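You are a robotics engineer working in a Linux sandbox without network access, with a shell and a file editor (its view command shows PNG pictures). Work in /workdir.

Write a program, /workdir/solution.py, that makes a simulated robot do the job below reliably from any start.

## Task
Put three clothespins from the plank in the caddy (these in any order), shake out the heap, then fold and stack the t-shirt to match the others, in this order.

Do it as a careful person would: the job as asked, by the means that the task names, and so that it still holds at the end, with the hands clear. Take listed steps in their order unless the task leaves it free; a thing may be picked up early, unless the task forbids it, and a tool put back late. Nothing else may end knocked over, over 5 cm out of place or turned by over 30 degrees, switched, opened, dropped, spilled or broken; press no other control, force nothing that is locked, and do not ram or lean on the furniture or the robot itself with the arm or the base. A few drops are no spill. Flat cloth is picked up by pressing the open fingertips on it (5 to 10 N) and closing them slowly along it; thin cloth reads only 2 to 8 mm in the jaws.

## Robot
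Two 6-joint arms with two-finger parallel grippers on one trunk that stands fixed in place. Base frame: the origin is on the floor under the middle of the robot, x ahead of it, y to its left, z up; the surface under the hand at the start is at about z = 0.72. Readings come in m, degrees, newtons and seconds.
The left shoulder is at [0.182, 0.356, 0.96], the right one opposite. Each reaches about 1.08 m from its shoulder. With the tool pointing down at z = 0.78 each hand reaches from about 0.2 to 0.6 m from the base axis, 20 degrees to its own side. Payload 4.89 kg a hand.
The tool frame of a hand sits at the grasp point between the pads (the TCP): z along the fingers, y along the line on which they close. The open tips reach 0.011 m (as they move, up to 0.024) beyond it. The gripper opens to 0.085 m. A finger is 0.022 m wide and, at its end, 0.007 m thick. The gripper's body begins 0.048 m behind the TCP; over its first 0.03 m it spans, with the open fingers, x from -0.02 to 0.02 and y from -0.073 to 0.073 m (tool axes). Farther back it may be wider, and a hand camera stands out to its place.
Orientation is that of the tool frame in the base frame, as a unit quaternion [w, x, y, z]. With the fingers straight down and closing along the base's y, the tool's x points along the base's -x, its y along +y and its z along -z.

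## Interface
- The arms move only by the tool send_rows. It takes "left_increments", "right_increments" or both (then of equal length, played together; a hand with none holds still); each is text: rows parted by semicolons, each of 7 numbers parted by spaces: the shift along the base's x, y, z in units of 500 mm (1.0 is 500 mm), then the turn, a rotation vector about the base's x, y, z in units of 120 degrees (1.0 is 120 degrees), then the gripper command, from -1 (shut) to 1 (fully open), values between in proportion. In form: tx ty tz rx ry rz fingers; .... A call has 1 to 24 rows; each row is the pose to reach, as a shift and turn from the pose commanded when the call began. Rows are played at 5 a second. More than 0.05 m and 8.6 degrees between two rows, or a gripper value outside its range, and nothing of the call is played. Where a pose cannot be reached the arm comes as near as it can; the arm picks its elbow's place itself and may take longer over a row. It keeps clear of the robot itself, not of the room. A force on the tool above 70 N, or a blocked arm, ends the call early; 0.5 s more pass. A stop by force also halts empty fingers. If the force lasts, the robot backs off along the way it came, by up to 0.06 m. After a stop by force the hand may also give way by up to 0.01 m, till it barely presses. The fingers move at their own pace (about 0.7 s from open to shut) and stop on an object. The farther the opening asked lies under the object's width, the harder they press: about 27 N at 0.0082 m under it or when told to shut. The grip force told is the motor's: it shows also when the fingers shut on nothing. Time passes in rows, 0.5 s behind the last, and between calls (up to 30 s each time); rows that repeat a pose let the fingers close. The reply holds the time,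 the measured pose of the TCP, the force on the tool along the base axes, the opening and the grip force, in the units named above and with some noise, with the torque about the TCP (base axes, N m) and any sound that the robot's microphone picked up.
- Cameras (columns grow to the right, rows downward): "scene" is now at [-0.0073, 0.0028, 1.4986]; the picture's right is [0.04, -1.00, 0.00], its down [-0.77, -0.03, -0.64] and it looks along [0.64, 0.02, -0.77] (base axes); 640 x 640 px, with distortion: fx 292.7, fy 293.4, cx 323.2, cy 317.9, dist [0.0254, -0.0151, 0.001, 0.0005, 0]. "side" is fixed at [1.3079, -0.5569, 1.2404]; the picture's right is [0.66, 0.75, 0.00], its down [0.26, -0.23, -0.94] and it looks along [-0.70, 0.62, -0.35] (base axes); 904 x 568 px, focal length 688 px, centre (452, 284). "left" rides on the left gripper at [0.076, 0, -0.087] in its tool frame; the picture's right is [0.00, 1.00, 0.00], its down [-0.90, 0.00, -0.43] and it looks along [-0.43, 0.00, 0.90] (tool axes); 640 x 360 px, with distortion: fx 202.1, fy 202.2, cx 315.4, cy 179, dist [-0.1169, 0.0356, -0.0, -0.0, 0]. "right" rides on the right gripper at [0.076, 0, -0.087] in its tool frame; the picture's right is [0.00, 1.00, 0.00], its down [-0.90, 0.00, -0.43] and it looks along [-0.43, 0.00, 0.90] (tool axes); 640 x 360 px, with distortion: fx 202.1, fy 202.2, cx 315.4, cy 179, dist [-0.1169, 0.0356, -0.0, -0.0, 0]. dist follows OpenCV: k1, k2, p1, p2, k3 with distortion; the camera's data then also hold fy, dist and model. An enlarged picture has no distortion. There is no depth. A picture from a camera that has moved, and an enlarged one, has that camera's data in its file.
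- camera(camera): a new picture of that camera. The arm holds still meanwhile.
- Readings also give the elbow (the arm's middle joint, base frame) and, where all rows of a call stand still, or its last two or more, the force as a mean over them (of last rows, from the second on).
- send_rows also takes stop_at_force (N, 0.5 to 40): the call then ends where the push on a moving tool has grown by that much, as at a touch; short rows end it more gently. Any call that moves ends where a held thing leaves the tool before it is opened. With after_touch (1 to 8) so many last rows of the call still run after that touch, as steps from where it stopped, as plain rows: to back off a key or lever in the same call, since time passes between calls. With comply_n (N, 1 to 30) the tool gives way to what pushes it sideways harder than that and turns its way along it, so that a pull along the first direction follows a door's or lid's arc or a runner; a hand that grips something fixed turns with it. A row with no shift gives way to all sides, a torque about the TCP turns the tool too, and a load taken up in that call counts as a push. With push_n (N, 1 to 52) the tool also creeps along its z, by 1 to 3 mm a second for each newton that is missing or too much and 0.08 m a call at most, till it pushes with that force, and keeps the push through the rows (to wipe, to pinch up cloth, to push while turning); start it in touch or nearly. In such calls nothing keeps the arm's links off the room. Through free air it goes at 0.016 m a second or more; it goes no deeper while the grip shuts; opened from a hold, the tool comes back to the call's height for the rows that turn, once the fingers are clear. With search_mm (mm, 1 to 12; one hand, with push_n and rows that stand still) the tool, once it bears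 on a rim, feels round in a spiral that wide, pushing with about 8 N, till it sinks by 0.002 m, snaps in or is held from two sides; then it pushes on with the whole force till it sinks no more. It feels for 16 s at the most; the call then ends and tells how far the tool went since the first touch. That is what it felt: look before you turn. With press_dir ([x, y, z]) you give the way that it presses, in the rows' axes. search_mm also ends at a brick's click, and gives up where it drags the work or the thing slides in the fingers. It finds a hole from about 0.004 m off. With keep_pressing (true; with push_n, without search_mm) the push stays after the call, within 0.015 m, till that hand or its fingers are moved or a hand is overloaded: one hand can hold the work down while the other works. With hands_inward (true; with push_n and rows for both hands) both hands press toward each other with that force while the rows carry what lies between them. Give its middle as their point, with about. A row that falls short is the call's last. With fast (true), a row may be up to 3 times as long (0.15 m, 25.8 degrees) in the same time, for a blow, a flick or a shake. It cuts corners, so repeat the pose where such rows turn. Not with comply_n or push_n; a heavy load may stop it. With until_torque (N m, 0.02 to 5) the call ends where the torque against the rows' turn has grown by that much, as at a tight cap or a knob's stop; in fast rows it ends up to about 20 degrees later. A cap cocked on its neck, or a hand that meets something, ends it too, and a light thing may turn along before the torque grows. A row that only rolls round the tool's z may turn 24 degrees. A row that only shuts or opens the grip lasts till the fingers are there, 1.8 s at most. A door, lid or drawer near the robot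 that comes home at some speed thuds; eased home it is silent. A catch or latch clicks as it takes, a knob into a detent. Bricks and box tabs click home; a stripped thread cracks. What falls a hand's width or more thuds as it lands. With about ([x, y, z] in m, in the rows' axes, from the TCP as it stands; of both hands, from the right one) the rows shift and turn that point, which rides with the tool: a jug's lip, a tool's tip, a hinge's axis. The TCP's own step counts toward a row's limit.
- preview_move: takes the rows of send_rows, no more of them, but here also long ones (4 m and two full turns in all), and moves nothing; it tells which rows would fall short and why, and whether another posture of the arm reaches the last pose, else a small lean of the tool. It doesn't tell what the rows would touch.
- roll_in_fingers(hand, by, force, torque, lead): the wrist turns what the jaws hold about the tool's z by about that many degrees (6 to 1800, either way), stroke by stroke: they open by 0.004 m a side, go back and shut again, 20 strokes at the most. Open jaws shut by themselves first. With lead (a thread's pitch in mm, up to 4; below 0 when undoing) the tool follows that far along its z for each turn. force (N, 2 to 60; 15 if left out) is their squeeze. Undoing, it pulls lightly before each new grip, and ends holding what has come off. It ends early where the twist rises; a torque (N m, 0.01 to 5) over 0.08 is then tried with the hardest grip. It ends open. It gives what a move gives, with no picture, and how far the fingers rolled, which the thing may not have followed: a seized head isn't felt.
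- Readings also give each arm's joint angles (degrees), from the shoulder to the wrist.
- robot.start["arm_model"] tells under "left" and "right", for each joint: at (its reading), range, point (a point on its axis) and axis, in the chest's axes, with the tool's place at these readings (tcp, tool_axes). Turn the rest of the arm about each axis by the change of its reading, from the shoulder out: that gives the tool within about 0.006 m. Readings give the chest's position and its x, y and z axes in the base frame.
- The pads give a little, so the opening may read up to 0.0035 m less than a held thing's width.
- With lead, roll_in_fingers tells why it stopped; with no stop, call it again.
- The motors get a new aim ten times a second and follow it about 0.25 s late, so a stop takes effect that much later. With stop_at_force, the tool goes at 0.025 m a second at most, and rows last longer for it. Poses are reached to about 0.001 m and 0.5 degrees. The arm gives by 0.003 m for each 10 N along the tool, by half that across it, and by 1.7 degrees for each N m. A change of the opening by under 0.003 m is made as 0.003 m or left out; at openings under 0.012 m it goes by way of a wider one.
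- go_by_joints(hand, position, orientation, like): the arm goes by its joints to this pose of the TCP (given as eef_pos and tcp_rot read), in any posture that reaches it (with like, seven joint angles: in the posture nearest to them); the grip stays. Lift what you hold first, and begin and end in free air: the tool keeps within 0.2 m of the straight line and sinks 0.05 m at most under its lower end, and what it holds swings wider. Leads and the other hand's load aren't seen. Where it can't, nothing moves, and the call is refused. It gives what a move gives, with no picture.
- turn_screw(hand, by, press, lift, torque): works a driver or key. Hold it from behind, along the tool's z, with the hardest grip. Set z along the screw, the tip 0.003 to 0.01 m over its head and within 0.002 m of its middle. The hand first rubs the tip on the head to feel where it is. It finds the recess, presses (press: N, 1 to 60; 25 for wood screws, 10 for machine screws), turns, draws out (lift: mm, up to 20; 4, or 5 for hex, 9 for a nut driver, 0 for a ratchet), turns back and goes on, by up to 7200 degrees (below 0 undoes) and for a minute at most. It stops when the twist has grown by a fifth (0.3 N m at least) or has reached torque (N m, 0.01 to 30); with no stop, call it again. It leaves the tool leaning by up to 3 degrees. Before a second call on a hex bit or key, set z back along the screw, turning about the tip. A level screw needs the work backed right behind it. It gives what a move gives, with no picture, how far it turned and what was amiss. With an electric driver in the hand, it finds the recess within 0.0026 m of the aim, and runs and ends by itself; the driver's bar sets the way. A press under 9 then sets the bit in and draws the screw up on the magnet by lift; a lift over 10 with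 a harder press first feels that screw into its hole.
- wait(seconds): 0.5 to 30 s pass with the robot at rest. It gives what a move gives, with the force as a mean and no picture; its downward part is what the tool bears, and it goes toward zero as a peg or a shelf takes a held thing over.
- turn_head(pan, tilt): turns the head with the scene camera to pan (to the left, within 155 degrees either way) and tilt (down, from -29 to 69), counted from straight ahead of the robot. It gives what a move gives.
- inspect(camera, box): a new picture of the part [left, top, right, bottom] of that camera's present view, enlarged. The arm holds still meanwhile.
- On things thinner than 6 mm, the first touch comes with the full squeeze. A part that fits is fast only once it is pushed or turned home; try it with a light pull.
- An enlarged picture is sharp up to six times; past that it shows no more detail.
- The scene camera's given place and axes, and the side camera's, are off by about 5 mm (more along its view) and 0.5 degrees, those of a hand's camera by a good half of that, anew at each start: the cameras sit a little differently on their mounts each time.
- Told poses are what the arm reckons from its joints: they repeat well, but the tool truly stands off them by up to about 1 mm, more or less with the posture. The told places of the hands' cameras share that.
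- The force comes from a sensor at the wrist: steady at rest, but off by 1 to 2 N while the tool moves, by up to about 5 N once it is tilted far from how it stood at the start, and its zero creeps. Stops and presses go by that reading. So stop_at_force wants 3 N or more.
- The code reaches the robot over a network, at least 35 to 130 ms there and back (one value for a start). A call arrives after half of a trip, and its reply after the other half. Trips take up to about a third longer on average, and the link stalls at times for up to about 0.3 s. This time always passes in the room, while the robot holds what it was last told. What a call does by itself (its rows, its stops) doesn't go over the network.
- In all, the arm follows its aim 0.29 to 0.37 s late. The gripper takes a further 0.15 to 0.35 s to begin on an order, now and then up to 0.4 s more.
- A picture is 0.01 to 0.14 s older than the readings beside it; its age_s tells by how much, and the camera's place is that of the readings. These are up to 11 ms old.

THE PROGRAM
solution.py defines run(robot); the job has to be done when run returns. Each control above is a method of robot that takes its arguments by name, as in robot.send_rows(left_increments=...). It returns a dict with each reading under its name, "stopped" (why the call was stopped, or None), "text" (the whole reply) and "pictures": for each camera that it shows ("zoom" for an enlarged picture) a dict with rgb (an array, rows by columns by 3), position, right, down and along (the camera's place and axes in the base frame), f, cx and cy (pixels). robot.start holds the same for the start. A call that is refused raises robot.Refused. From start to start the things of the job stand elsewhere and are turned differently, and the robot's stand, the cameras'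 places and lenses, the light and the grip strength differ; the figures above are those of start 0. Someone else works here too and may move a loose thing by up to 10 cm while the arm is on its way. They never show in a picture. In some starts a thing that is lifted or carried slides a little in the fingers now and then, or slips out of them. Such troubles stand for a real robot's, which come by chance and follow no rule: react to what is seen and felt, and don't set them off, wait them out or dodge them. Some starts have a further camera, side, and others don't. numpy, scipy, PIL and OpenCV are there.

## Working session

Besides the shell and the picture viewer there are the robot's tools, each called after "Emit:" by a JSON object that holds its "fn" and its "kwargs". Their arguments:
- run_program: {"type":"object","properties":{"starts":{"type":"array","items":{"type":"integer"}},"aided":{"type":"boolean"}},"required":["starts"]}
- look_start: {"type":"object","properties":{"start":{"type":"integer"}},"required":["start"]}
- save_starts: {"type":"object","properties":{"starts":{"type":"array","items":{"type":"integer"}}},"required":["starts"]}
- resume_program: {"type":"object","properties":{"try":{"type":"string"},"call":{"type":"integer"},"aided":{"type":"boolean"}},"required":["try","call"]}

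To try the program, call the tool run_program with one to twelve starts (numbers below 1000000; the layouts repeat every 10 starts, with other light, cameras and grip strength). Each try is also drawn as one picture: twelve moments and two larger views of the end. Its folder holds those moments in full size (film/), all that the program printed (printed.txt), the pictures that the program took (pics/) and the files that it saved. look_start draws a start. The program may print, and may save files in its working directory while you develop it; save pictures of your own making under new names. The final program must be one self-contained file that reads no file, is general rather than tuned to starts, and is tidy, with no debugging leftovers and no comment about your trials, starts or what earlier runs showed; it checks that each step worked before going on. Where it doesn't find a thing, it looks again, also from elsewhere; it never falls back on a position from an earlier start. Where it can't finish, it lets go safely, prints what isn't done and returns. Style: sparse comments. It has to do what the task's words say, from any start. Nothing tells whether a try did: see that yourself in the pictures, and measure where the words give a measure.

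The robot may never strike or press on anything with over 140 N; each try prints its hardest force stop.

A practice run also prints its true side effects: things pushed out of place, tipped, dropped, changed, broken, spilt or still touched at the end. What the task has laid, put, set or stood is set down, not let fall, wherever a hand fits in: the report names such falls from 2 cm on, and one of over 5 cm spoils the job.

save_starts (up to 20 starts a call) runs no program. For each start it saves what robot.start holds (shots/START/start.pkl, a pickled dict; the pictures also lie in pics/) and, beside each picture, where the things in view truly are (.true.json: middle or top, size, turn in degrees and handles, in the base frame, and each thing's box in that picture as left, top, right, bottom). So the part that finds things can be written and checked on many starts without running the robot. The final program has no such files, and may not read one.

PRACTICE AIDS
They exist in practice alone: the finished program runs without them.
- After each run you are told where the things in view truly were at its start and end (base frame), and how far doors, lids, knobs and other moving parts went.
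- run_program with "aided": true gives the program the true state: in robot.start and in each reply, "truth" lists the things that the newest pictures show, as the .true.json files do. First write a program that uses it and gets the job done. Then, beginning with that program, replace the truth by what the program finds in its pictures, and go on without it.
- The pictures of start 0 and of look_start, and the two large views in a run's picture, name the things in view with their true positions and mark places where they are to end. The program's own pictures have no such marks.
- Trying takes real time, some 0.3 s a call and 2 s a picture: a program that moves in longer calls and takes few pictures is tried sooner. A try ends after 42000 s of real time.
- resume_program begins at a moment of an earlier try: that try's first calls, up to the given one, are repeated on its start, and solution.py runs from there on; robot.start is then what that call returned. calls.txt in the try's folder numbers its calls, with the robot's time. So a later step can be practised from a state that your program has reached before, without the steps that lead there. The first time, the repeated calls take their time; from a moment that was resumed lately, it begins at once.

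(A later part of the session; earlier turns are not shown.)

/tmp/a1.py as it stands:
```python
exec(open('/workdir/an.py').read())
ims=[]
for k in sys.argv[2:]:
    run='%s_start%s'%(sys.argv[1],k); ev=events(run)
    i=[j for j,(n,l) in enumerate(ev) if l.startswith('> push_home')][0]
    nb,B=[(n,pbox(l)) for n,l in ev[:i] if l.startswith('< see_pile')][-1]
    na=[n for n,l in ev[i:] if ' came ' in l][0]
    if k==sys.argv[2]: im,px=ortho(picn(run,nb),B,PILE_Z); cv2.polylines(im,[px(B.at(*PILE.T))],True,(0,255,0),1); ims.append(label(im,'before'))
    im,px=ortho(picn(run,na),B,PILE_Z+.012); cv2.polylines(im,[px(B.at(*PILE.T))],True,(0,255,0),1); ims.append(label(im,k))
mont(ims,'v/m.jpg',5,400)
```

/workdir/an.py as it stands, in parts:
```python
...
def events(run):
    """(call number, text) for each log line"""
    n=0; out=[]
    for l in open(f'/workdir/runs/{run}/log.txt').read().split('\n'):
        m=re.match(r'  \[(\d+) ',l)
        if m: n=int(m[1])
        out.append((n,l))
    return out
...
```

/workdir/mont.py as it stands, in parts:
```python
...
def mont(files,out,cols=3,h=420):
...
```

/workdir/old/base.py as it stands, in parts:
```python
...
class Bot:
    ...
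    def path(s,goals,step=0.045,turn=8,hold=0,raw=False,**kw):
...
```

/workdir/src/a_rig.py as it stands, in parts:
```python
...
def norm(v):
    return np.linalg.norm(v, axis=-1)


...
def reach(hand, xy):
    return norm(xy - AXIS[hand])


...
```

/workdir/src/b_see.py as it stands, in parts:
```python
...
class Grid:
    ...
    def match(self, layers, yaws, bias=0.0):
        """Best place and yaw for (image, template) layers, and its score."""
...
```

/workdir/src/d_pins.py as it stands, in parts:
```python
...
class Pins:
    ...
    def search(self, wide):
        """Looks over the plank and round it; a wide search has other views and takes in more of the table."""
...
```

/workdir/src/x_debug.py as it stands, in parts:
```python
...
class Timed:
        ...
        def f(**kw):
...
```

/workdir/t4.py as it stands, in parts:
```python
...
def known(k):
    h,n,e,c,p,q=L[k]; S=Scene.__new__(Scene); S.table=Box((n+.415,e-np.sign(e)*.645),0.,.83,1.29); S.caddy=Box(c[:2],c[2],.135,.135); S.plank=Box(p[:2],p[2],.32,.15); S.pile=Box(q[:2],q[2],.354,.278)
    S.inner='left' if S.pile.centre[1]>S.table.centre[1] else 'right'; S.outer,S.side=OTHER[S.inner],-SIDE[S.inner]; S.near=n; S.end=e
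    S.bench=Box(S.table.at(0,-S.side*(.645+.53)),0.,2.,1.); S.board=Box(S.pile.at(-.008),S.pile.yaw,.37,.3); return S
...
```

View /workdir/v/m1.jpg

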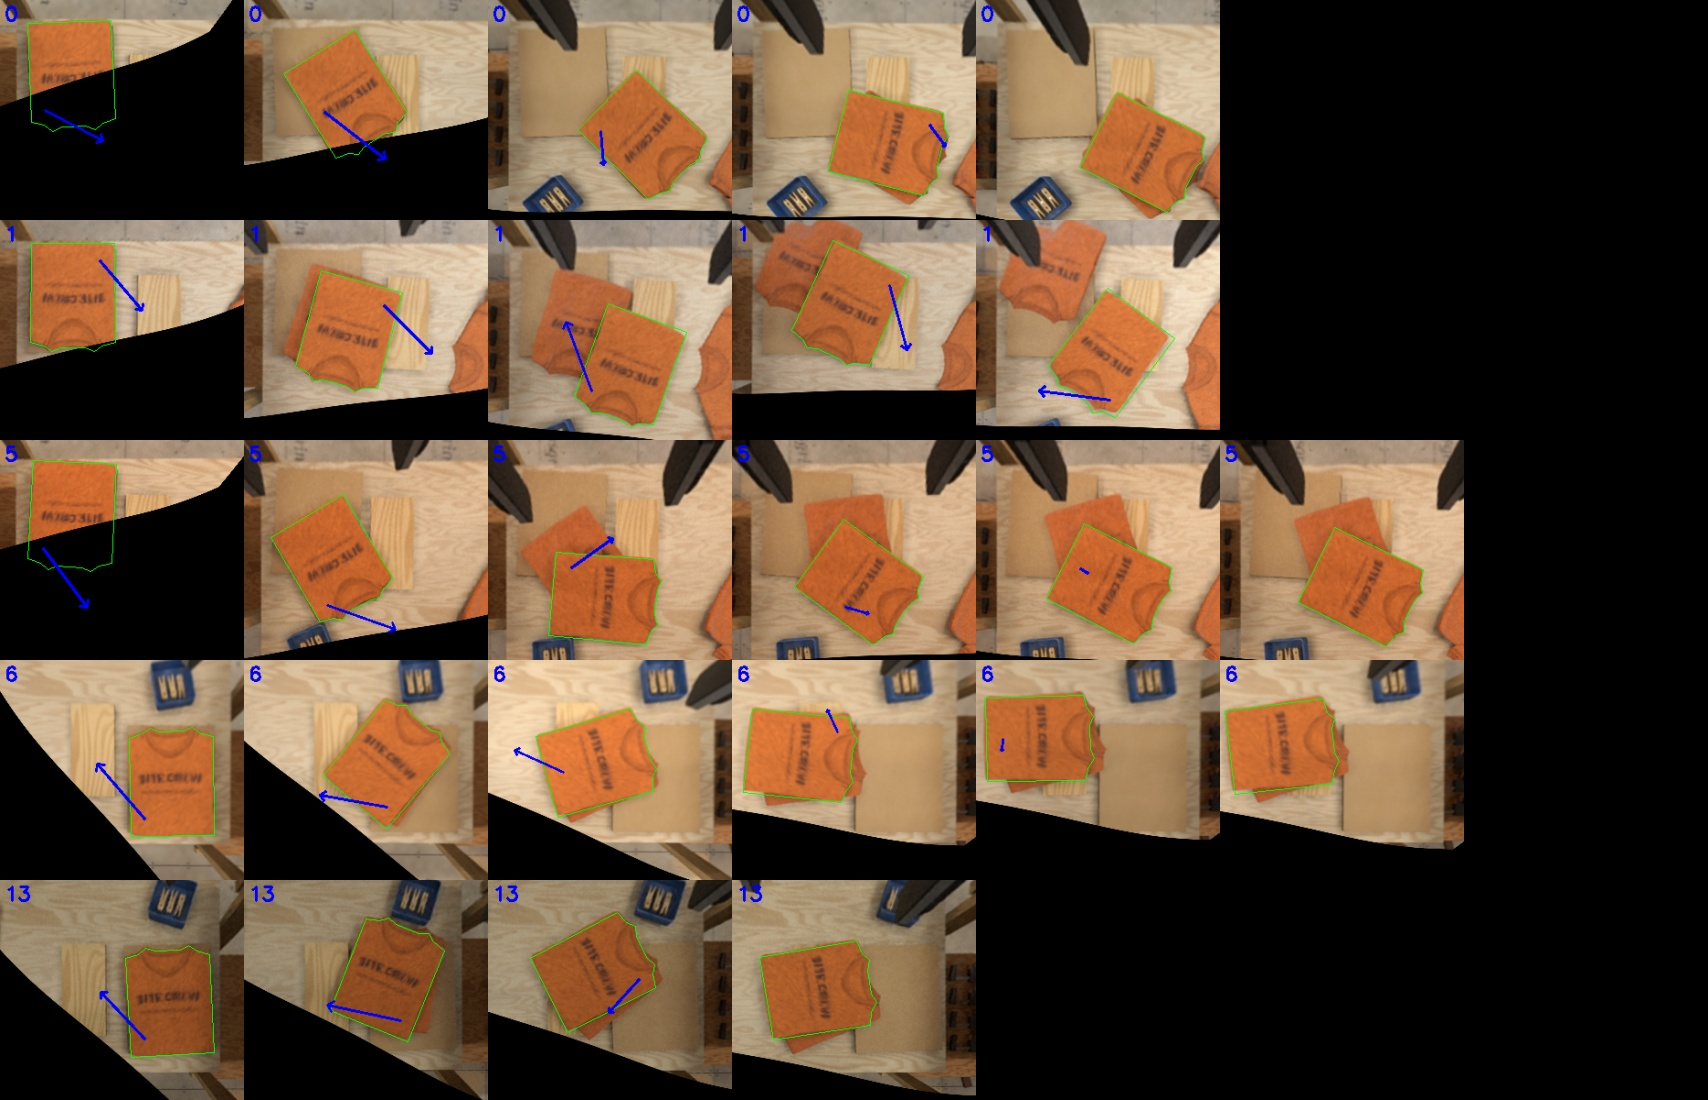

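View /workdir/v/m2.jpg

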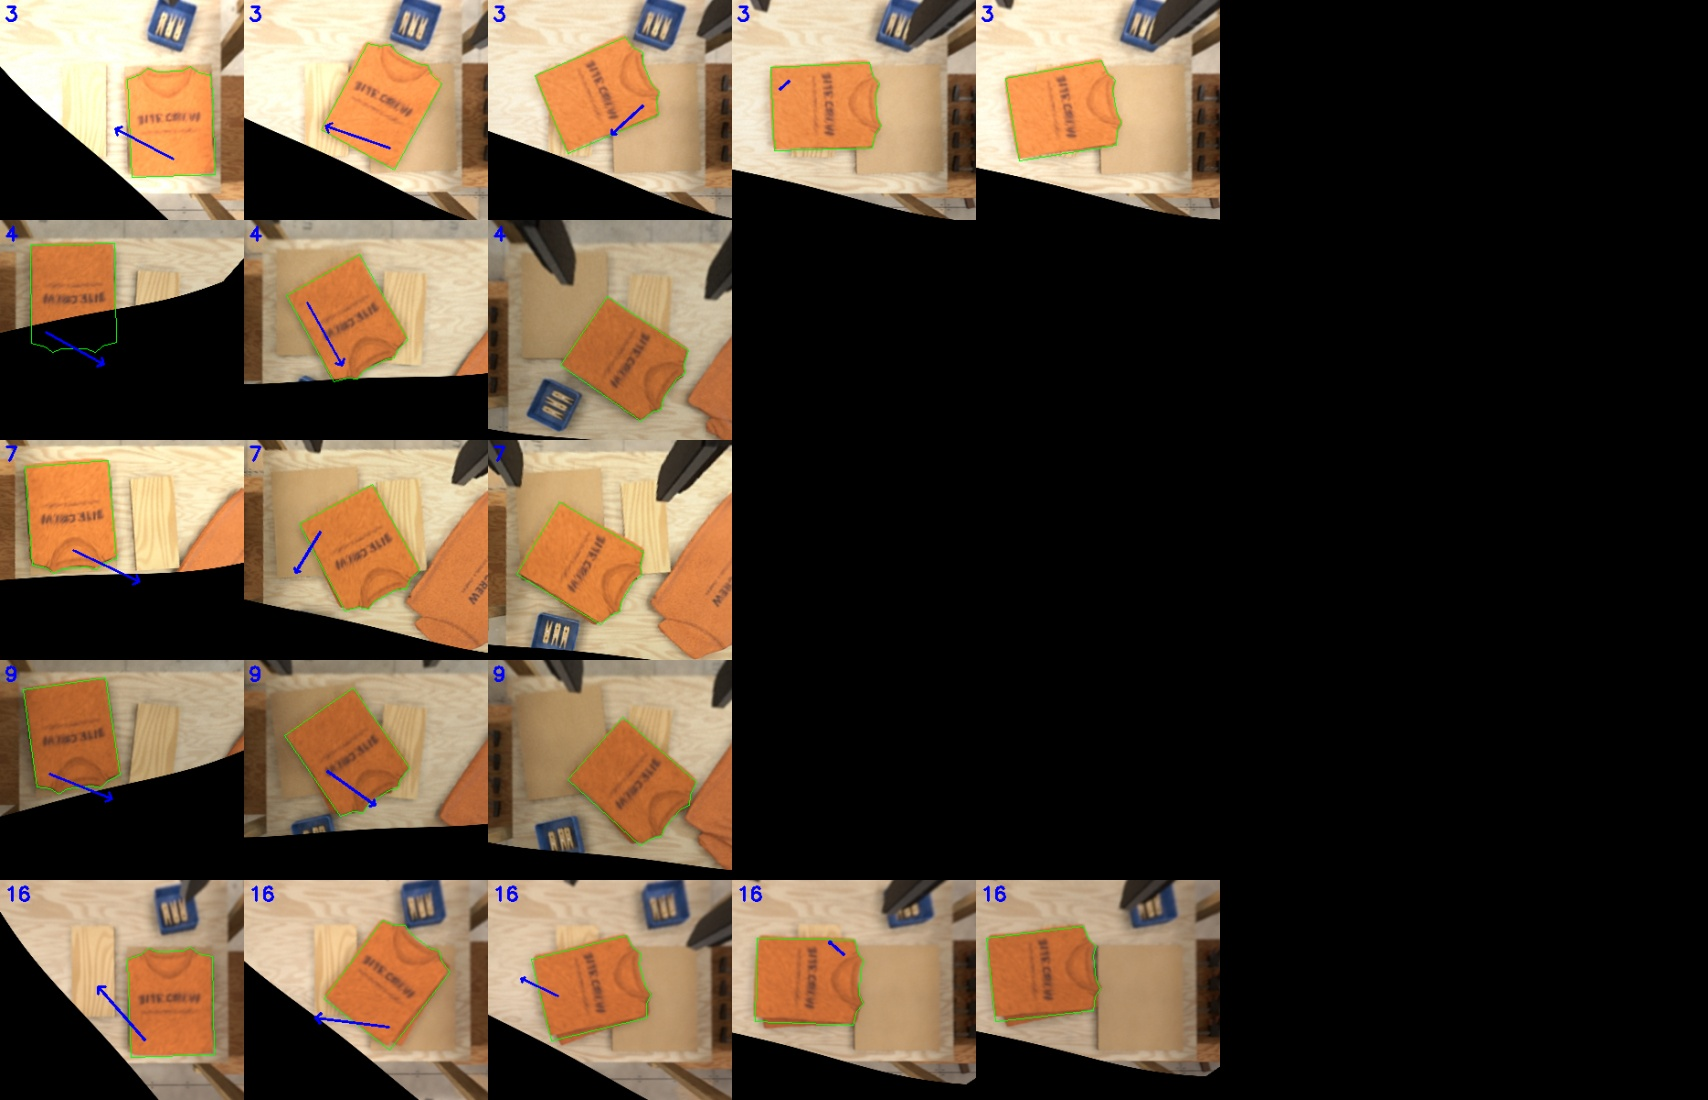

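```bash
cd /workdir && python /tmp/a1.py 016 3 4 5 6 7 9 13 16 && cp v/m.jpg v/m1.jpg && python - <<'E'
exec(open('/workdir/an.py').read())
ims=[cv2.imread(f) for f in ['runs/016_start3/film/11_436s.png' if os.path.exists('runs/016_start3/film/11_436s.png') else sorted(glob.glob('runs/016_start3/film/*'))[-1], sorted(glob.glob('runs/016_start0/film/*'))[0]]]
ims+=[cv2.imread(f) for f in ['start0/pics/000_scene.png','start0/pics/000_side.png']]
mont(ims,'v/m2.jpg',2,500)
E
```

```text
(no output)
```

View /workdir/v/m1.jpg

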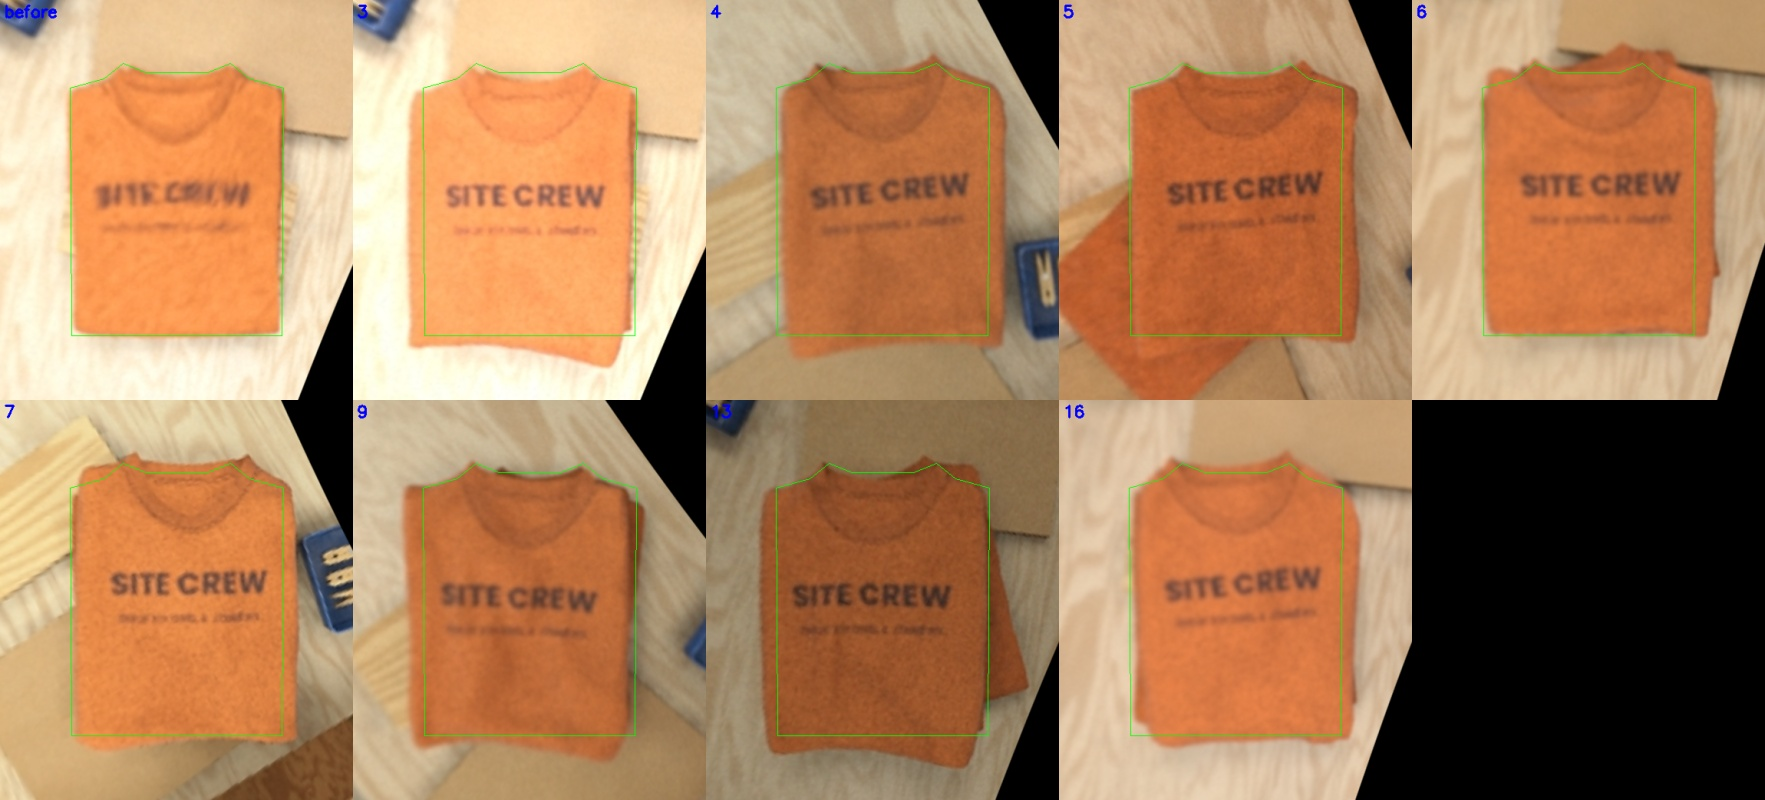

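View /workdir/v/m2.jpg

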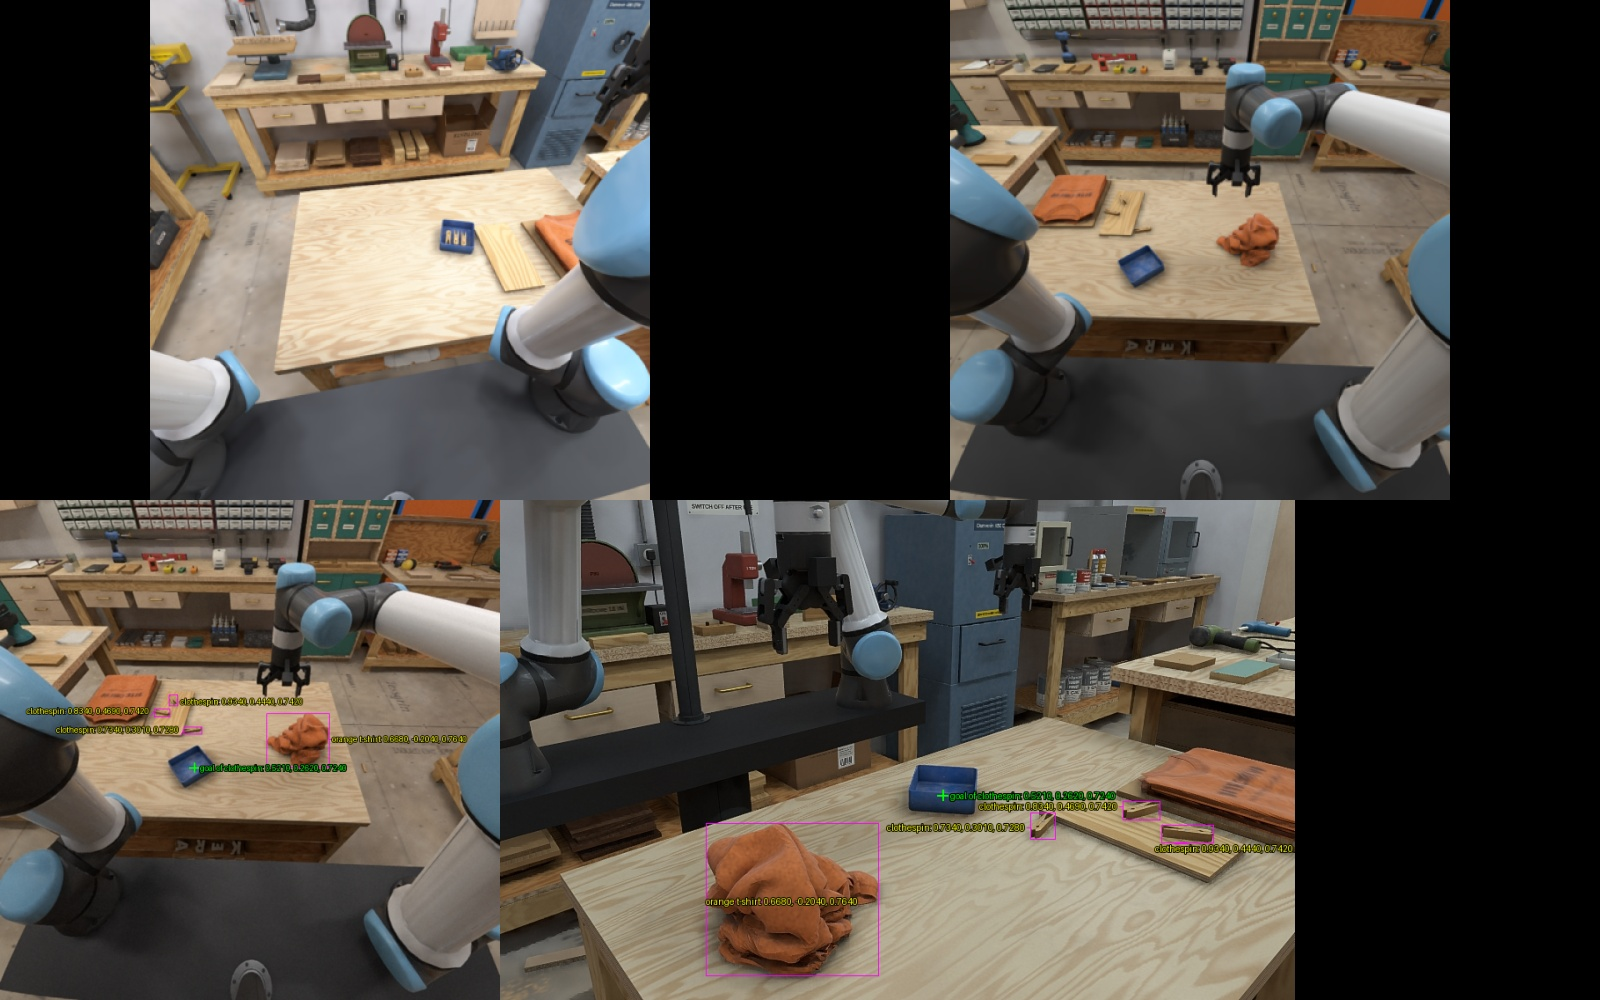

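```bash
cd /workdir && for k in 3 9 13 4; do ls runs/016_start$k | grep -E 'stack|pile' | tr '\n' ' '; echo; done; grep -A28 '^> stack' runs/016_start9/log.txt | cut -c1-260; grep -A8 '^> fold_across' runs/016_start9/log.txt | cut -c1-260
```

```text
d07_stack0_scene.jpg d07_stack0_side.jpg d08_stack2_scene.jpg d08_stack2_side.jpg d09_stack3_scene.jpg d09_stack3_side.jpg d10_stack4_scene.jpg d10_stack4_side.jpg d11_stack5_scene.jpg d11_stack5_side.jpg d12_pile_scene.jpg d12_pile_side.jpg d13_pile_scene.jpg d13_pile_side.jpg 
d07_stack0_scene.jpg d07_stack0_side.jpg d08_stack2_scene.jpg d08_stack2_side.jpg d09_stack3_scene.jpg d09_stack3_side.jpg d10_stack4_scene.jpg d10_stack4_side.jpg d11_stack5_scene.jpg d11_stack5_side.jpg d12_pile_scene.jpg d12_pile_side.jpg 
d11_stack0_scene.jpg d11_stack0_side.jpg d12_stack2_scene.jpg d12_stack2_side.jpg d13_stack3_scene.jpg d13_stack3_side.jpg d14_stack4_scene.jpg d14_stack4_side.jpg d15_stack5_scene.jpg d15_stack5_side.jpg d16_pile_scene.jpg d16_pile_side.jpg 
d07_stack0_scene.jpg d07_stack0_side.jpg d08_stack2_scene.jpg d08_stack2_side.jpg d09_stack3_scene.jpg d09_stack3_side.jpg d10_stack4_scene.jpg d10_stack4_side.jpg d11_stack5_scene.jpg d11_stack5_side.jpg d12_pile_scene.jpg d12_pile_side.jpg 
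> stack (Box([ 0.613 -0.109] 59.1 0.000 0.000)) 
> pinch_line ([ 0.767 -0.13  59.124  0.222  0.72   0.     0.085], 0.065) 
  [132 send w264 t241.3+9.4] rows 22 l [ 0.826 -0.035  0.75 ] F[0.7 0.8 9.3] g0.0072/16 r [ 0.711 -0.224  0.748] F[ 0.2  0.8 11. ] g0.0084/15
  [133 send w341 t250.7+5.2] rows 22 l [0.864 0.376 1.415] F[-4.2 -5.1 -0.9] g0.0064/14 r [0.708 0.191 1.405] F[-0.1  2.7  0.1] g0.0072/12
stops [ 0.804  0.29  48.06   0.237  1.393  0.     0.085] [ 0.804  0.29  48.06   0.237  1.328  0.     0.04 ] [ 0.626  0.451 48.06   0.237  1.104  0.     0.04 ] [ 0.559  0.511 48.06   0.237  1.074  0.     0.04 ] [ 0.581  0.491 48.06   0.237  1.068  0.     0.04 ]
  [134 send w62 t255.9+0.8] rows 1 l [0.865 0.376 1.413] F[-3.7 -4.6 -1.7] g0.0064/14 r [0.709 0.192 1.404] F[-0.2  2.9 -0.7] g0.0072/12
  [135 insp w7 t256.7+0.0] side
  [136 insp w18 t256.7+0.0] scene
snap 7 stack0
  [137 send w235 t256.7+3.5] rows 12 l [0.703 0.539 1.128] F[-1.5 -1.6 -0.5] g0.0064/14 r [0.541 0.355 1.127] F[0.2 0.9 0.3] g0.0072/12
  [138 insp w6 t260.2+0.0] side
  [139 insp w8 t260.2+0.0] scene
snap 8 stack2
  [140 send w103 t260.2+1.4] rows 3 l [0.637 0.599 1.098] F[-1.7 -2.6 -1.2] g0.0064/14 r [0.475 0.414 1.097] F[1.2 1.  0. ] g0.0072/12
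  [141 insp w8 t261.6+0.0] side
  [142 insp w9 t261.6+0.0] scene
snap 9 stack3
  [143 send w73 t261.6+1.1] rows 1 l [0.659 0.58  1.091] F[-1.8 -2.6 -1.2] g0.0064/14 r [0.497 0.396 1.091] F[ 1.   2.2 -0.2] g0.0072/12
  [144 insp w7 t262.7+0.0] side
  [145 insp w8 t262.7+0.0] scene
snap 10 stack4
  [146 send w225 t262.7+2.8] rows 10 l [0.871 0.388 0.812] F[-2.5 -2.4  2.2] g0.0064/13 r [0.712 0.213 0.815] F[1.6 2.  0.1] g0.0076/13
  [147 insp w9 t265.5+0.0] side
  [148 insp w12 t265.5+0.0] scene
snap 11 stack5
  [149 send w74 t265.5+1.1] rows 1 l [0.871 0.389 0.812] F[-2.8 -2.8  2.3] g0.0064/14 r [0.712 0.212 0.815] F[1.6 2.9 1.1] g0.0076/12
  [150 send w126 t266.6+2.8] rows 4 l [0.883 0.377 0.918] F[-0.7 -0.2 -0.4] g0.0304/0 r [0.72  0.196 0.918] F[ 0.7  0.2 -0.3] g0.0304/0
lay True {left: [  0. 180.], right: [0. 0.]} [0.669 0.374]
< stack True
> fold_across (Cloth([0.646 0.036] area 0.280 chest Box([ 0.552 -0.065] 53.9 0.000 0.000)), Box([ 0.552 -0.065] 53.9 0.000 0.000)) 
> pinch_line ([  0.671   0.092 143.923   0.416   0.72    0.      0.085], 0.060) 
  [103 send w257 t176.9+8.9] rows 16 l [0.503 0.214 0.746] F[0.  0.6 5.1] g0.0040/27 r [ 0.837 -0.027  0.748] F[-1.4 -0.5  7.1] g0.0036/26
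  [104 send w260 t185.8+4.7] rows 20 l [ 0.281 -0.178  1.242] F[ 3.1 -2.4 -1. ] g0.0040/27 r [ 0.644 -0.458  1.243] F[-3.6  2.7 -0.4] g0.0036/27
stops [  0.464  -0.32  142.5     0.465   1.218   0.      0.085] [  0.464  -0.32  142.5     0.465   1.108   0.      0.085] [  0.545  -0.214 142.5     0.465   1.      0.      0.05 ] [  0.724   0.02  142.5     0.465   0.745  15.      0.05 ] [  0.724   0.02  142.5
  [105 send w42 t190.5+0.9] rows 1 l [ 0.28  -0.178  1.242] F[ 3.2 -2.7 -1.7] g0.0040/27 r [ 0.644 -0.458  1.242] F[-3.6  2.2 -0.5] g0.0036/27
  [106 insp w5 t191.4+0.0] side
  [107 insp w7 t191.4+0.0] scene
snap 5 fold_across0
```

```bash
cd /workdir && python - <<'E'
exec(open('/workdir/an.py').read())
ims=[]
for k in (3,9,13,4):
    ims+=[cv2.imread(f) for f in sorted(glob.glob(f'runs/016_start{k}/d*_side.jpg')) if 'stack' in f or 'pile' in f][:6]
mont(ims,'v/m.jpg',6,330)
E
```

```text
(no output)
```

View /workdir/v/m.jpg

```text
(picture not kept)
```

```bash
cd /workdir && sed -n '/^> do /,$p' runs/016_start2/log.txt | cut -c1-220 | head -120
```

```text
> do () 
> advance (True) 
> overview () 
  [63 send w7 t108.8+2.1] rows 5 l [ 0.606 -0.235  1.163] F[0.1 0.2 0. ] g0.0848/0 r [ 0.656 -0.672  1.165] F[-0.5  0.4  0.3] g0.0853/0
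  [64 came w2 t110.9+0.0] left
  [65 came w2 t110.9+0.0] right
> see ((pic, pic)) 
< see Cloth([ 0.624 -0.736] area 0.054 chest None)
< overview Cloth([ 0.624 -0.736] area 0.054 chest None)
> pose () 
< pose (Box([ 0.498 -0.869] 320.0 0.000 0.000), arr(14, 2), 0.531)
> shake_out () 
> hang_up () 
  [66 send w10 t110.9+3.0] rows 8 l [0.449 0.549 1.274] F[0.1 0.6 0.4] g0.0848/0
  [67 send w8 t113.9+2.0] rows 6 r [ 0.631 -0.74   1.165] F[-0.4 -0.1  0.1] g0.0853/0
  [68 came w2 t115.9+0.0] right
> see ((pic), 0.735) 
< see Cloth([ 0.619 -0.709] area 0.039 chest None)
> pinch_tip (right, [ 0.702 -0.59 ], [-0.636 -0.772], 0.060, 45) 
  [69 send w481 t115.9+4.7] rows 13 r [ 0.67  -0.63   0.749] F[-0.9 -1.1 11.5] g0.0159/3
< pinch_tip True
  [70 send w613 t120.6+4.6] rows 18 r [ 0.518 -0.266  1.618] F[ 0.  -0.3  0.3] g0.0084/24
  [71 send w283 t125.2+2.7] rows 9 r [ 0.882 -0.717  1.22 ] F[ 2.1  0.4 -0.9] g0.0084/24
  [72 send w282 t127.9+2.4] rows 8 l [ 0.611 -0.324  0.993] F[0.5 0.  0.1] g0.0848/0
  [73 came w10 t130.3+0.0] left
> see ((pic), 0.726) 
< see Cloth([ 0.847 -0.716] area 0.079 chest None)
> pinch_tip (left, [ 0.646 -0.548], [ 0.801 -0.598], 0.046, 45) 
! pinch_tip the cloth is out of reach
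! hang_up the cloth is out of reach
! shake_out the cloth is out of reach
! advance the cloth is out of reach
> put_down () 
  [74 send w243 t130.3+2.2] rows 4 l [ 0.6   -0.312  1.099] F[-0.7  0.3 -0.1] g0.0848/0
  [75 send w288 t132.5+2.5] rows 9 l [0.45  0.549 1.274] F[-0.6  0.3  0.1] g0.0848/0
  [76 send w681 t135.0+5.4] rows 22 r [ 0.656 -0.482  0.845] F[-0.2 -0.7  0.4] g0.0076/23
  [77 send w289 t140.4+2.3] rows 4 r [ 0.656 -0.482  0.955] F[-0.7 -0.9 -0.4] g0.0853/0
> advance (False) 
> overview () 
  [78 send w56 t142.7+2.4] rows 7 l [ 0.606 -0.235  1.162] F[0.  0.6 0.2] g0.0848/0 r [ 0.656 -0.673  1.165] F[-0.7  0.5  0.3] g0.0853/0
  [79 came w2 t145.1+0.0] left
  [80 came w2 t145.1+0.0] right
> see ((pic, pic)) 
< see Cloth([ 0.624 -0.522] area 0.055 chest None)
< overview Cloth([ 0.624 -0.522] area 0.055 chest None)
> pose () 
< pose (Box([1.086 0.439] 44.0 0.000 0.000), arr(14, 2), 0.000)
> shake_out () 
> hang_up () 
  [81 send w11 t145.1+3.3] rows 8 l [0.45  0.549 1.274] F[ 0.3  0.8 -0.5] g0.0848/0
  [82 send w6 t148.4+1.8] rows 5 r [ 0.632 -0.523  1.164] F[-0.4 -0.5  0.1] g0.0853/0
  [83 came w2 t150.2+0.0] right
> see ((pic), 0.735) 
< see Cloth([ 0.623 -0.52 ] area 0.044 chest None)
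> pinch_tip (right, [ 0.671 -0.373], [-0.393 -0.919], 0.060, 45) 
  [84 send w327 t150.2+4.4] rows 13 r [ 0.652 -0.419  0.75 ] F[-0.3  0.3 14.2] g0.0059/24
< pinch_tip True
  [85 send w382 t154.6+4.4] rows 17 r [ 0.518 -0.266  1.617] F[ 0.5 -0.2  1. ] g0.0051/23
  [86 send w237 t159.0+3.5] rows 9 r [ 0.881 -0.716  1.222] F[ 1.3 -0.6 -0.7] g0.0051/23
  [87 send w166 t162.5+2.6] rows 8 l [ 0.611 -0.324  0.992] F[-0.4  0.2 -0.4] g0.0848/0
  [88 came w6 t165.1+0.0] left
> see ((pic), 0.726) 
< see Cloth([ 0.862 -0.699] area 0.096 chest None)
> pinch_tip (left, [ 0.682 -0.515], [ 0.644 -0.765], 0.046, 45) 
! pinch_tip the cloth is out of reach
! hang_up the cloth is out of reach
! shake_out the cloth is out of reach
! advance the cloth is out of reach
> put_down () 
  [89 send w129 t165.1+2.0] rows 4 l [ 0.599 -0.312  1.099] F[-0.2 -0.1 -0.7] g0.0848/0
  [90 send w174 t167.1+2.5] rows 9 l [0.449 0.549 1.274] F[-0.5  0.3 -0.2] g0.0848/0
  [91 send w544 t169.6+6.2] rows 22 r [ 0.656 -0.482  0.844] F[-0.4  0.   2. ] g0.0051/22
  [92 send w271 t175.8+2.3] rows 4 r [ 0.656 -0.482  0.954] F[-0.2 -0.4 -0.3] g0.0853/0
> advance (False) 
> overview () 
  [93 send w97 t178.1+3.1] rows 7 l [ 0.606 -0.235  1.163] F[-0.3  0.2 -0.8] g0.0848/0 r [ 0.657 -0.67   1.164] F[-0.9 -0.3 -0.1] g0.0853/0
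  [94 came w3 t181.2+0.0] left
  [95 came w1 t181.2+0.0] right
> see ((pic, pic)) 
< see Cloth([ 0.651 -0.483] area 0.052 chest None)
< overview Cloth([ 0.651 -0.483] area 0.052 chest None)
> pose () 
< pose (Box([1.086 0.439] 44.0 0.000 0.000), arr(14, 2), 0.000)
> shake_out () 
> hang_up () 
  [96 send w9 t181.2+3.0] rows 8 l [0.45  0.549 1.274] F[-0.4  0.6 -0.1] g0.0848/0
  [97 send w6 t184.2+1.8] rows 5 r [ 0.66  -0.483  1.165] F[-1.6 -0.3  0.1] g0.0853/0
  [98 came w2 t186.0+0.0] right
> see ((pic), 0.735) 
< see Cloth([ 0.639 -0.489] area 0.039 chest None)
> pinch_tip (right, [ 0.516 -0.406], [ 0.774 -0.633], 0.060, 45) 
  [99 send w296 t186.0+4.7] rows 13 r [ 0.555 -0.436  0.75 ] F[-7.   2.5 21.9] g0.0065/8
< pinch_tip True
  [100 send w343 t190.7+5.4] rows 17 r [ 0.519 -0.266  1.617] F[0.2 0.2 0.2] g0.0065/8
  [101 send w145 t196.1+2.6] rows 9 r [ 0.881 -0.716  1.22 ] F[ 1.5 -0.1 -0.3] g0.0065/8
  [102 send w113 t198.7+2.4] rows 8 l [ 0.61  -0.324  0.993] F[ 0.  -0.4  0.5] g0.0848/0
  [103 came w7 t201.1+0.0] left
> see ((pic), 0.726) 
< see Cloth([ 0.886 -0.79 ] area 0.020 chest None)
> pinch_tip (left, [ 0.82  -0.694], [ 0.696 -0.718], 0.046, 45) 
! pinch_tip the cloth is out of reach
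! hang_up the cloth is out of reach
! shake_out the cloth is out of reach
! advance the cloth is out of reach
> put_down () 
  [104 send w110 t201.1+2.2] rows 4 l [ 0.6   -0.312  1.099] F[ 0.1 -0.1 -0.2] g0.0848/0
  [105 send w132 t203.3+2.7] rows 9 l [0.45  0.55  1.274] F[ 0.2  0.4 -0.5] g0.0848/0
  [106 send w239 t206.0+5.2] rows 22 r [ 0.656 -0.482  0.845] F[-0.7 -0.3  0.8] g0.0065/8
  [107 send w112 t211.2+2.9] rows 4 r [ 0.655 -0.482  0.954] F[-1.1 -0.6  0.3] g0.0853/0
> advance (False) 
> overview () 
  [108 send w11 t214.1+2.4] rows 7 l [ 0.606 -0.235  1.163] F[-0.4  0.8 -0.8] g0.0848/0 r [ 0.655 -0.672  1.164] F[-0.8  0.1  0.3] g0.0853/0
  [109 came w2 t216.5+0.0] left
  [110 came w1 t216.5+0.0] right
> see ((pic, pic)) 
< see Cloth([ 0.672 -0.506] area 0.053 chest None)
< overview Cloth([ 0.672 -0.506] area 0.053 chest None)
> pose () 
< pose (Box([1.086 0.439] 44.0 0.000 0.000), arr(14, 2), 0.000)
> shake_out () 
```

```bash
cd /workdir && python - <<'E'
exec(open('/workdir/an.py').read())
for k in (0,1,2,3,4,5,6,7,8,9,13,16):
    ev=events(f'016_start{k}'); S=known(k%10); out=[]
    for i,(n,l) in enumerate(ev):
        if l.startswith('> hang_up'):
            top=None
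            for n2,m in ev[i+1:i+40]:
                h=S.outer[0]
                mm=re.search(h+r' \[ *(\S+) +(\S+) +(1\.6\d*) *\]',m)
                if mm and top is None: top=np.array(list(map(float,mm.groups()[:2])))
                if m.startswith('> pinch_tip (%s'%S.inner):
                    v=list(map(float,re.findall(r'-?\d+\.\d*',m)[:2])); out.append('%.2f(R%.2f)'%(norm(v-top),reach(S.inner,np.array(v)))); break
    seq=[l[2:].split()[0][:6]+('' if l[0]=='>' else '!') for n,l in ev if re.match(r'[>!] (hang_up|open_diag|spread|fold_across|draw_out|stack|put_down)',l)]
    print(k,out,' '.join(seq))
E
sed -n '/^> do /,$p' runs/016_start2/log.txt | cut -c1-200 | tail -62
```

```text
0 ['0.31(R0.76)'] hang_u open_d spread fold_a spread fold_a draw_o
1 ['0.31(R0.78)'] hang_u open_d fold_a draw_o draw_o! put_do
2 ['0.31(R1.13)', '0.30(R1.12)', '0.52(R1.35)', '0.29(R1.11)', '0.22(R1.04)', '0.19(R1.00)'] hang_u hang_u! put_do hang_u hang_u! put_do hang_u hang_u! put_do hang_u hang_u! put_do hang_u hang_u! put_do hang_u open_d
3 ['0.29(R0.64)'] hang_u open_d fold_a draw_o stack
4 ['0.30(R0.84)'] hang_u open_d fold_a draw_o stack
5 ['0.35(R0.82)'] hang_u open_d fold_a draw_o stack
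< pose (Box([1.086 0.439] 44.0 0.000 0.000), arr(14, 2), 0.000)
> shake_out () 
> hang_up () 
  [141 send w12 t288.6+3.3] rows 8 l [0.45  0.55  1.273] F[ 0.1  0.3 -0.5] g0.0848/0
  [142 send w7 t291.9+1.9] rows 5 r [ 0.657 -0.469  1.164] F[-1.2 -0.2  0.5] g0.0853/0
  [143 came w1 t293.8+0.0] right
> see ((pic), 0.735) 
< see Cloth([ 0.641 -0.475] area 0.045 chest None)
> pinch_tip (right, [ 0.559 -0.337], [ 0.445 -0.895], 0.060, 45) 
  [144 send w266 t293.8+5.7] rows 13 r [ 0.582 -0.381  0.75 ] F[-3.3  1.9 18.4] g0.0041/10
< pinch_tip True
  [145 send w280 t299.5+4.4] rows 17 r [ 0.518 -0.266  1.617] F[-0.5  0.  -0.2] g0.0035/8
  [146 send w69 t303.9+2.8] rows 9 r [ 0.881 -0.717  1.221] F[0.3 0.4 0.1] g0.0035/8
  [147 send w72 t306.7+2.5] rows 8 l [ 0.61  -0.324  0.992] F[-0.1 -0.8 -0.4] g0.0848/0
  [148 came w4 t309.2+0.0] left
> see ((pic), 0.726) 
< see Cloth([ 0.861 -0.638] area 0.111 chest None)
> pinch_tip (left, [ 0.683 -0.361], [ 0.279 -0.96 ], 0.046, 45) 
  [149 send w149 t309.2+5.0] rows 15 l [ 0.665 -0.387  0.747] F[ 0.  -1.1  4.1] g0.0035/32
< pinch_tip True
> open_diagonal () 
  [150 send w119 t314.2+4.3] rows 13 l [ 0.69  -0.192  1.375] F[ 0.5 -1.2 -1.4] g0.0035/32 r [ 0.698 -0.813  1.382] F[0.4 0.3 0.4] g0.0035/7
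> tauten (Box([ 0.706 -0.512] 90.0 0.616 0.000), 1.360, 0.760) 
  [151 send w53 t318.5+2.1] rows 2 l [ 0.692 -0.168  1.375] F[ 0.3 -2.  -1.5] g0.0035/32 r [ 0.697 -0.837  1.38 ] F[0.6 1.1 0.2] g0.0035/8
  [152 send w31 t320.6+1.1] rows 2 l [ 0.691 -0.154  1.376] F[-0.2 -1.5 -1.2] g0.0035/32 r [ 0.697 -0.851  1.381] F[ 0.7  1.8 -0.2] g0.0035/8
  [153 send w31 t321.7+1.2] rows 2 l [ 0.692 -0.139  1.377] F[ 0.3 -2.7 -1.7] g0.0035/32 r [ 0.697 -0.866  1.38 ] F[1.2 1.5 0.1] g0.0035/8
< tauten Box([ 0.706 -0.512] 90.0 0.726 0.000)
  [154 insp w4 t322.9+0.0] side
  [155 insp w5 t322.9+0.0] scene
snap 1 stretch
  [156 send w165 t322.9+5.3] rows 22 l [ 0.336 -0.158  0.883] F[ 0.4 -0.3 -0.6] g0.0035/32 r [ 0.336 -0.865  0.785] F[-0.5  0.6  1.1] g0.0035/7
  [157 send w111 t328.2+2.4] rows 4 r [ 0.337 -0.865  0.894] F[-0.9  0.   0.2] g0.0500/0
  [158 send w73 t330.6+2.0] rows 5 r [ 0.636 -0.512  1.144] F[-1.  -0.5  0.6] g0.0848/0
  [159 came w4 t332.6+0.0] right
> see ((pic), 0.726) 
< see Cloth([ 0.512 -0.459] area 0.131 chest None)
> pinch_tip (right, [ 0.719 -0.587], [-0.968  0.252], 0.046, 45) 
  [160 send w161 t332.6+5.1] rows 14 r [ 0.685 -0.579  0.746] F[-1.5  0.1  6.1] g0.0049/5
< pinch_tip True
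< open_diagonal False
  [161 send w145 t337.7+5.3] rows 18 l [ 0.64  -0.207  1.414] F[ 0.2 -0.5 -1.9] g0.0035/32 r [ 0.649 -0.737  1.422] F[ 0.3 -0.1 -0.1] g0.0032/24
> tauten (Box([ 0.656 -0.482] 90.0 0.523 0.000), 1.400, 0.680) 
  [162 send w45 t343.0+2.1] rows 2 l [ 0.641 -0.184  1.415] F[ 0.4 -1.2 -1.2] g0.0035/31 r [ 0.648 -0.761  1.421] F[0.9 0.8 0. ] g0.0032/23
  [163 send w29 t345.1+1.1] rows 2 l [ 0.641 -0.17   1.415] F[-0.4 -2.7 -1.2] g0.0035/32 r [ 0.648 -0.776  1.421] F[0.7 2.  0. ] g0.0032/24
< tauten Box([ 0.656 -0.482] 90.0 0.603 0.000)
  [164 insp w3 t346.2+0.0] side
  [165 insp w4 t346.2+0.0] scene
snap 2 stretch
  [166 send w96 t346.2+4.0] rows 13 l [0.513 0.119 1.522] F[ 0.5 -1.8 -0.3] g0.0032/32 r [ 0.916 -0.323  1.51 ] F[-1.4  1.1  3.1] g0.0032/23
stops [  0.732  -0.107 133.527   0.603   1.502   0.      0.085] [  0.804  -0.039 133.527   0.603   1.392   0.      0.085] [  0.827  -0.017 133.527   0.603   1.215   0.      0.05 ] [  0.449  -0.376 133
  [167 send w22 t350.2+1.0] rows 1 l [0.514 0.118 1.522] F[ 0.5 -1.5 -0.5] g0.0032/32 r [ 0.917 -0.324  1.509] F[-1.3  1.6  3. ] g0.0032/23
  [168 insp w6 t351.2+0.0] side
  [169 insp w4 t351.2+0.0] scene
snap 3 open_diagonal0
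  [170 send w42 t351.2+2.2] rows 6 l [0.616 0.207 1.238] F[ 1.7 -1.1 -0.4] g0.0032/32 r [ 1.016 -0.236  1.23 ] F[-1.7  0.3  1.5] g0.0032/23
  [171 insp w4 t353.4+0.0] side
  [172 insp w4 t353.4+0.0] scene
snap 4 open_diagonal2
  [173 send w134 t353.4+4.2] rows 16 l [ 0.233 -0.158  0.767] F[ 1.2 -1.1  0.5] g0.0032/32 r [ 0.652 -0.599  0.769] F[-2.3  1.2  1.1] g0.0032/24
  [174 send w54 t357.6+2.2] rows 4 l [ 0.218 -0.16   0.875] F[-0.2 -0.9  0.5] g0.0305/0 r [ 0.642 -0.608  0.876] F[-1.2 -1.   1. ] g0.0305/0
lay True {left: [10.  0.], right: [   0. -180.]} [ 0.718 -0.255]
< advance FalseTraceback (most recent call last):
  File "<stdin>", line 12, in <module>
TypeError: unsupported operand type(s) for -: 'list' and 'NoneType'
```

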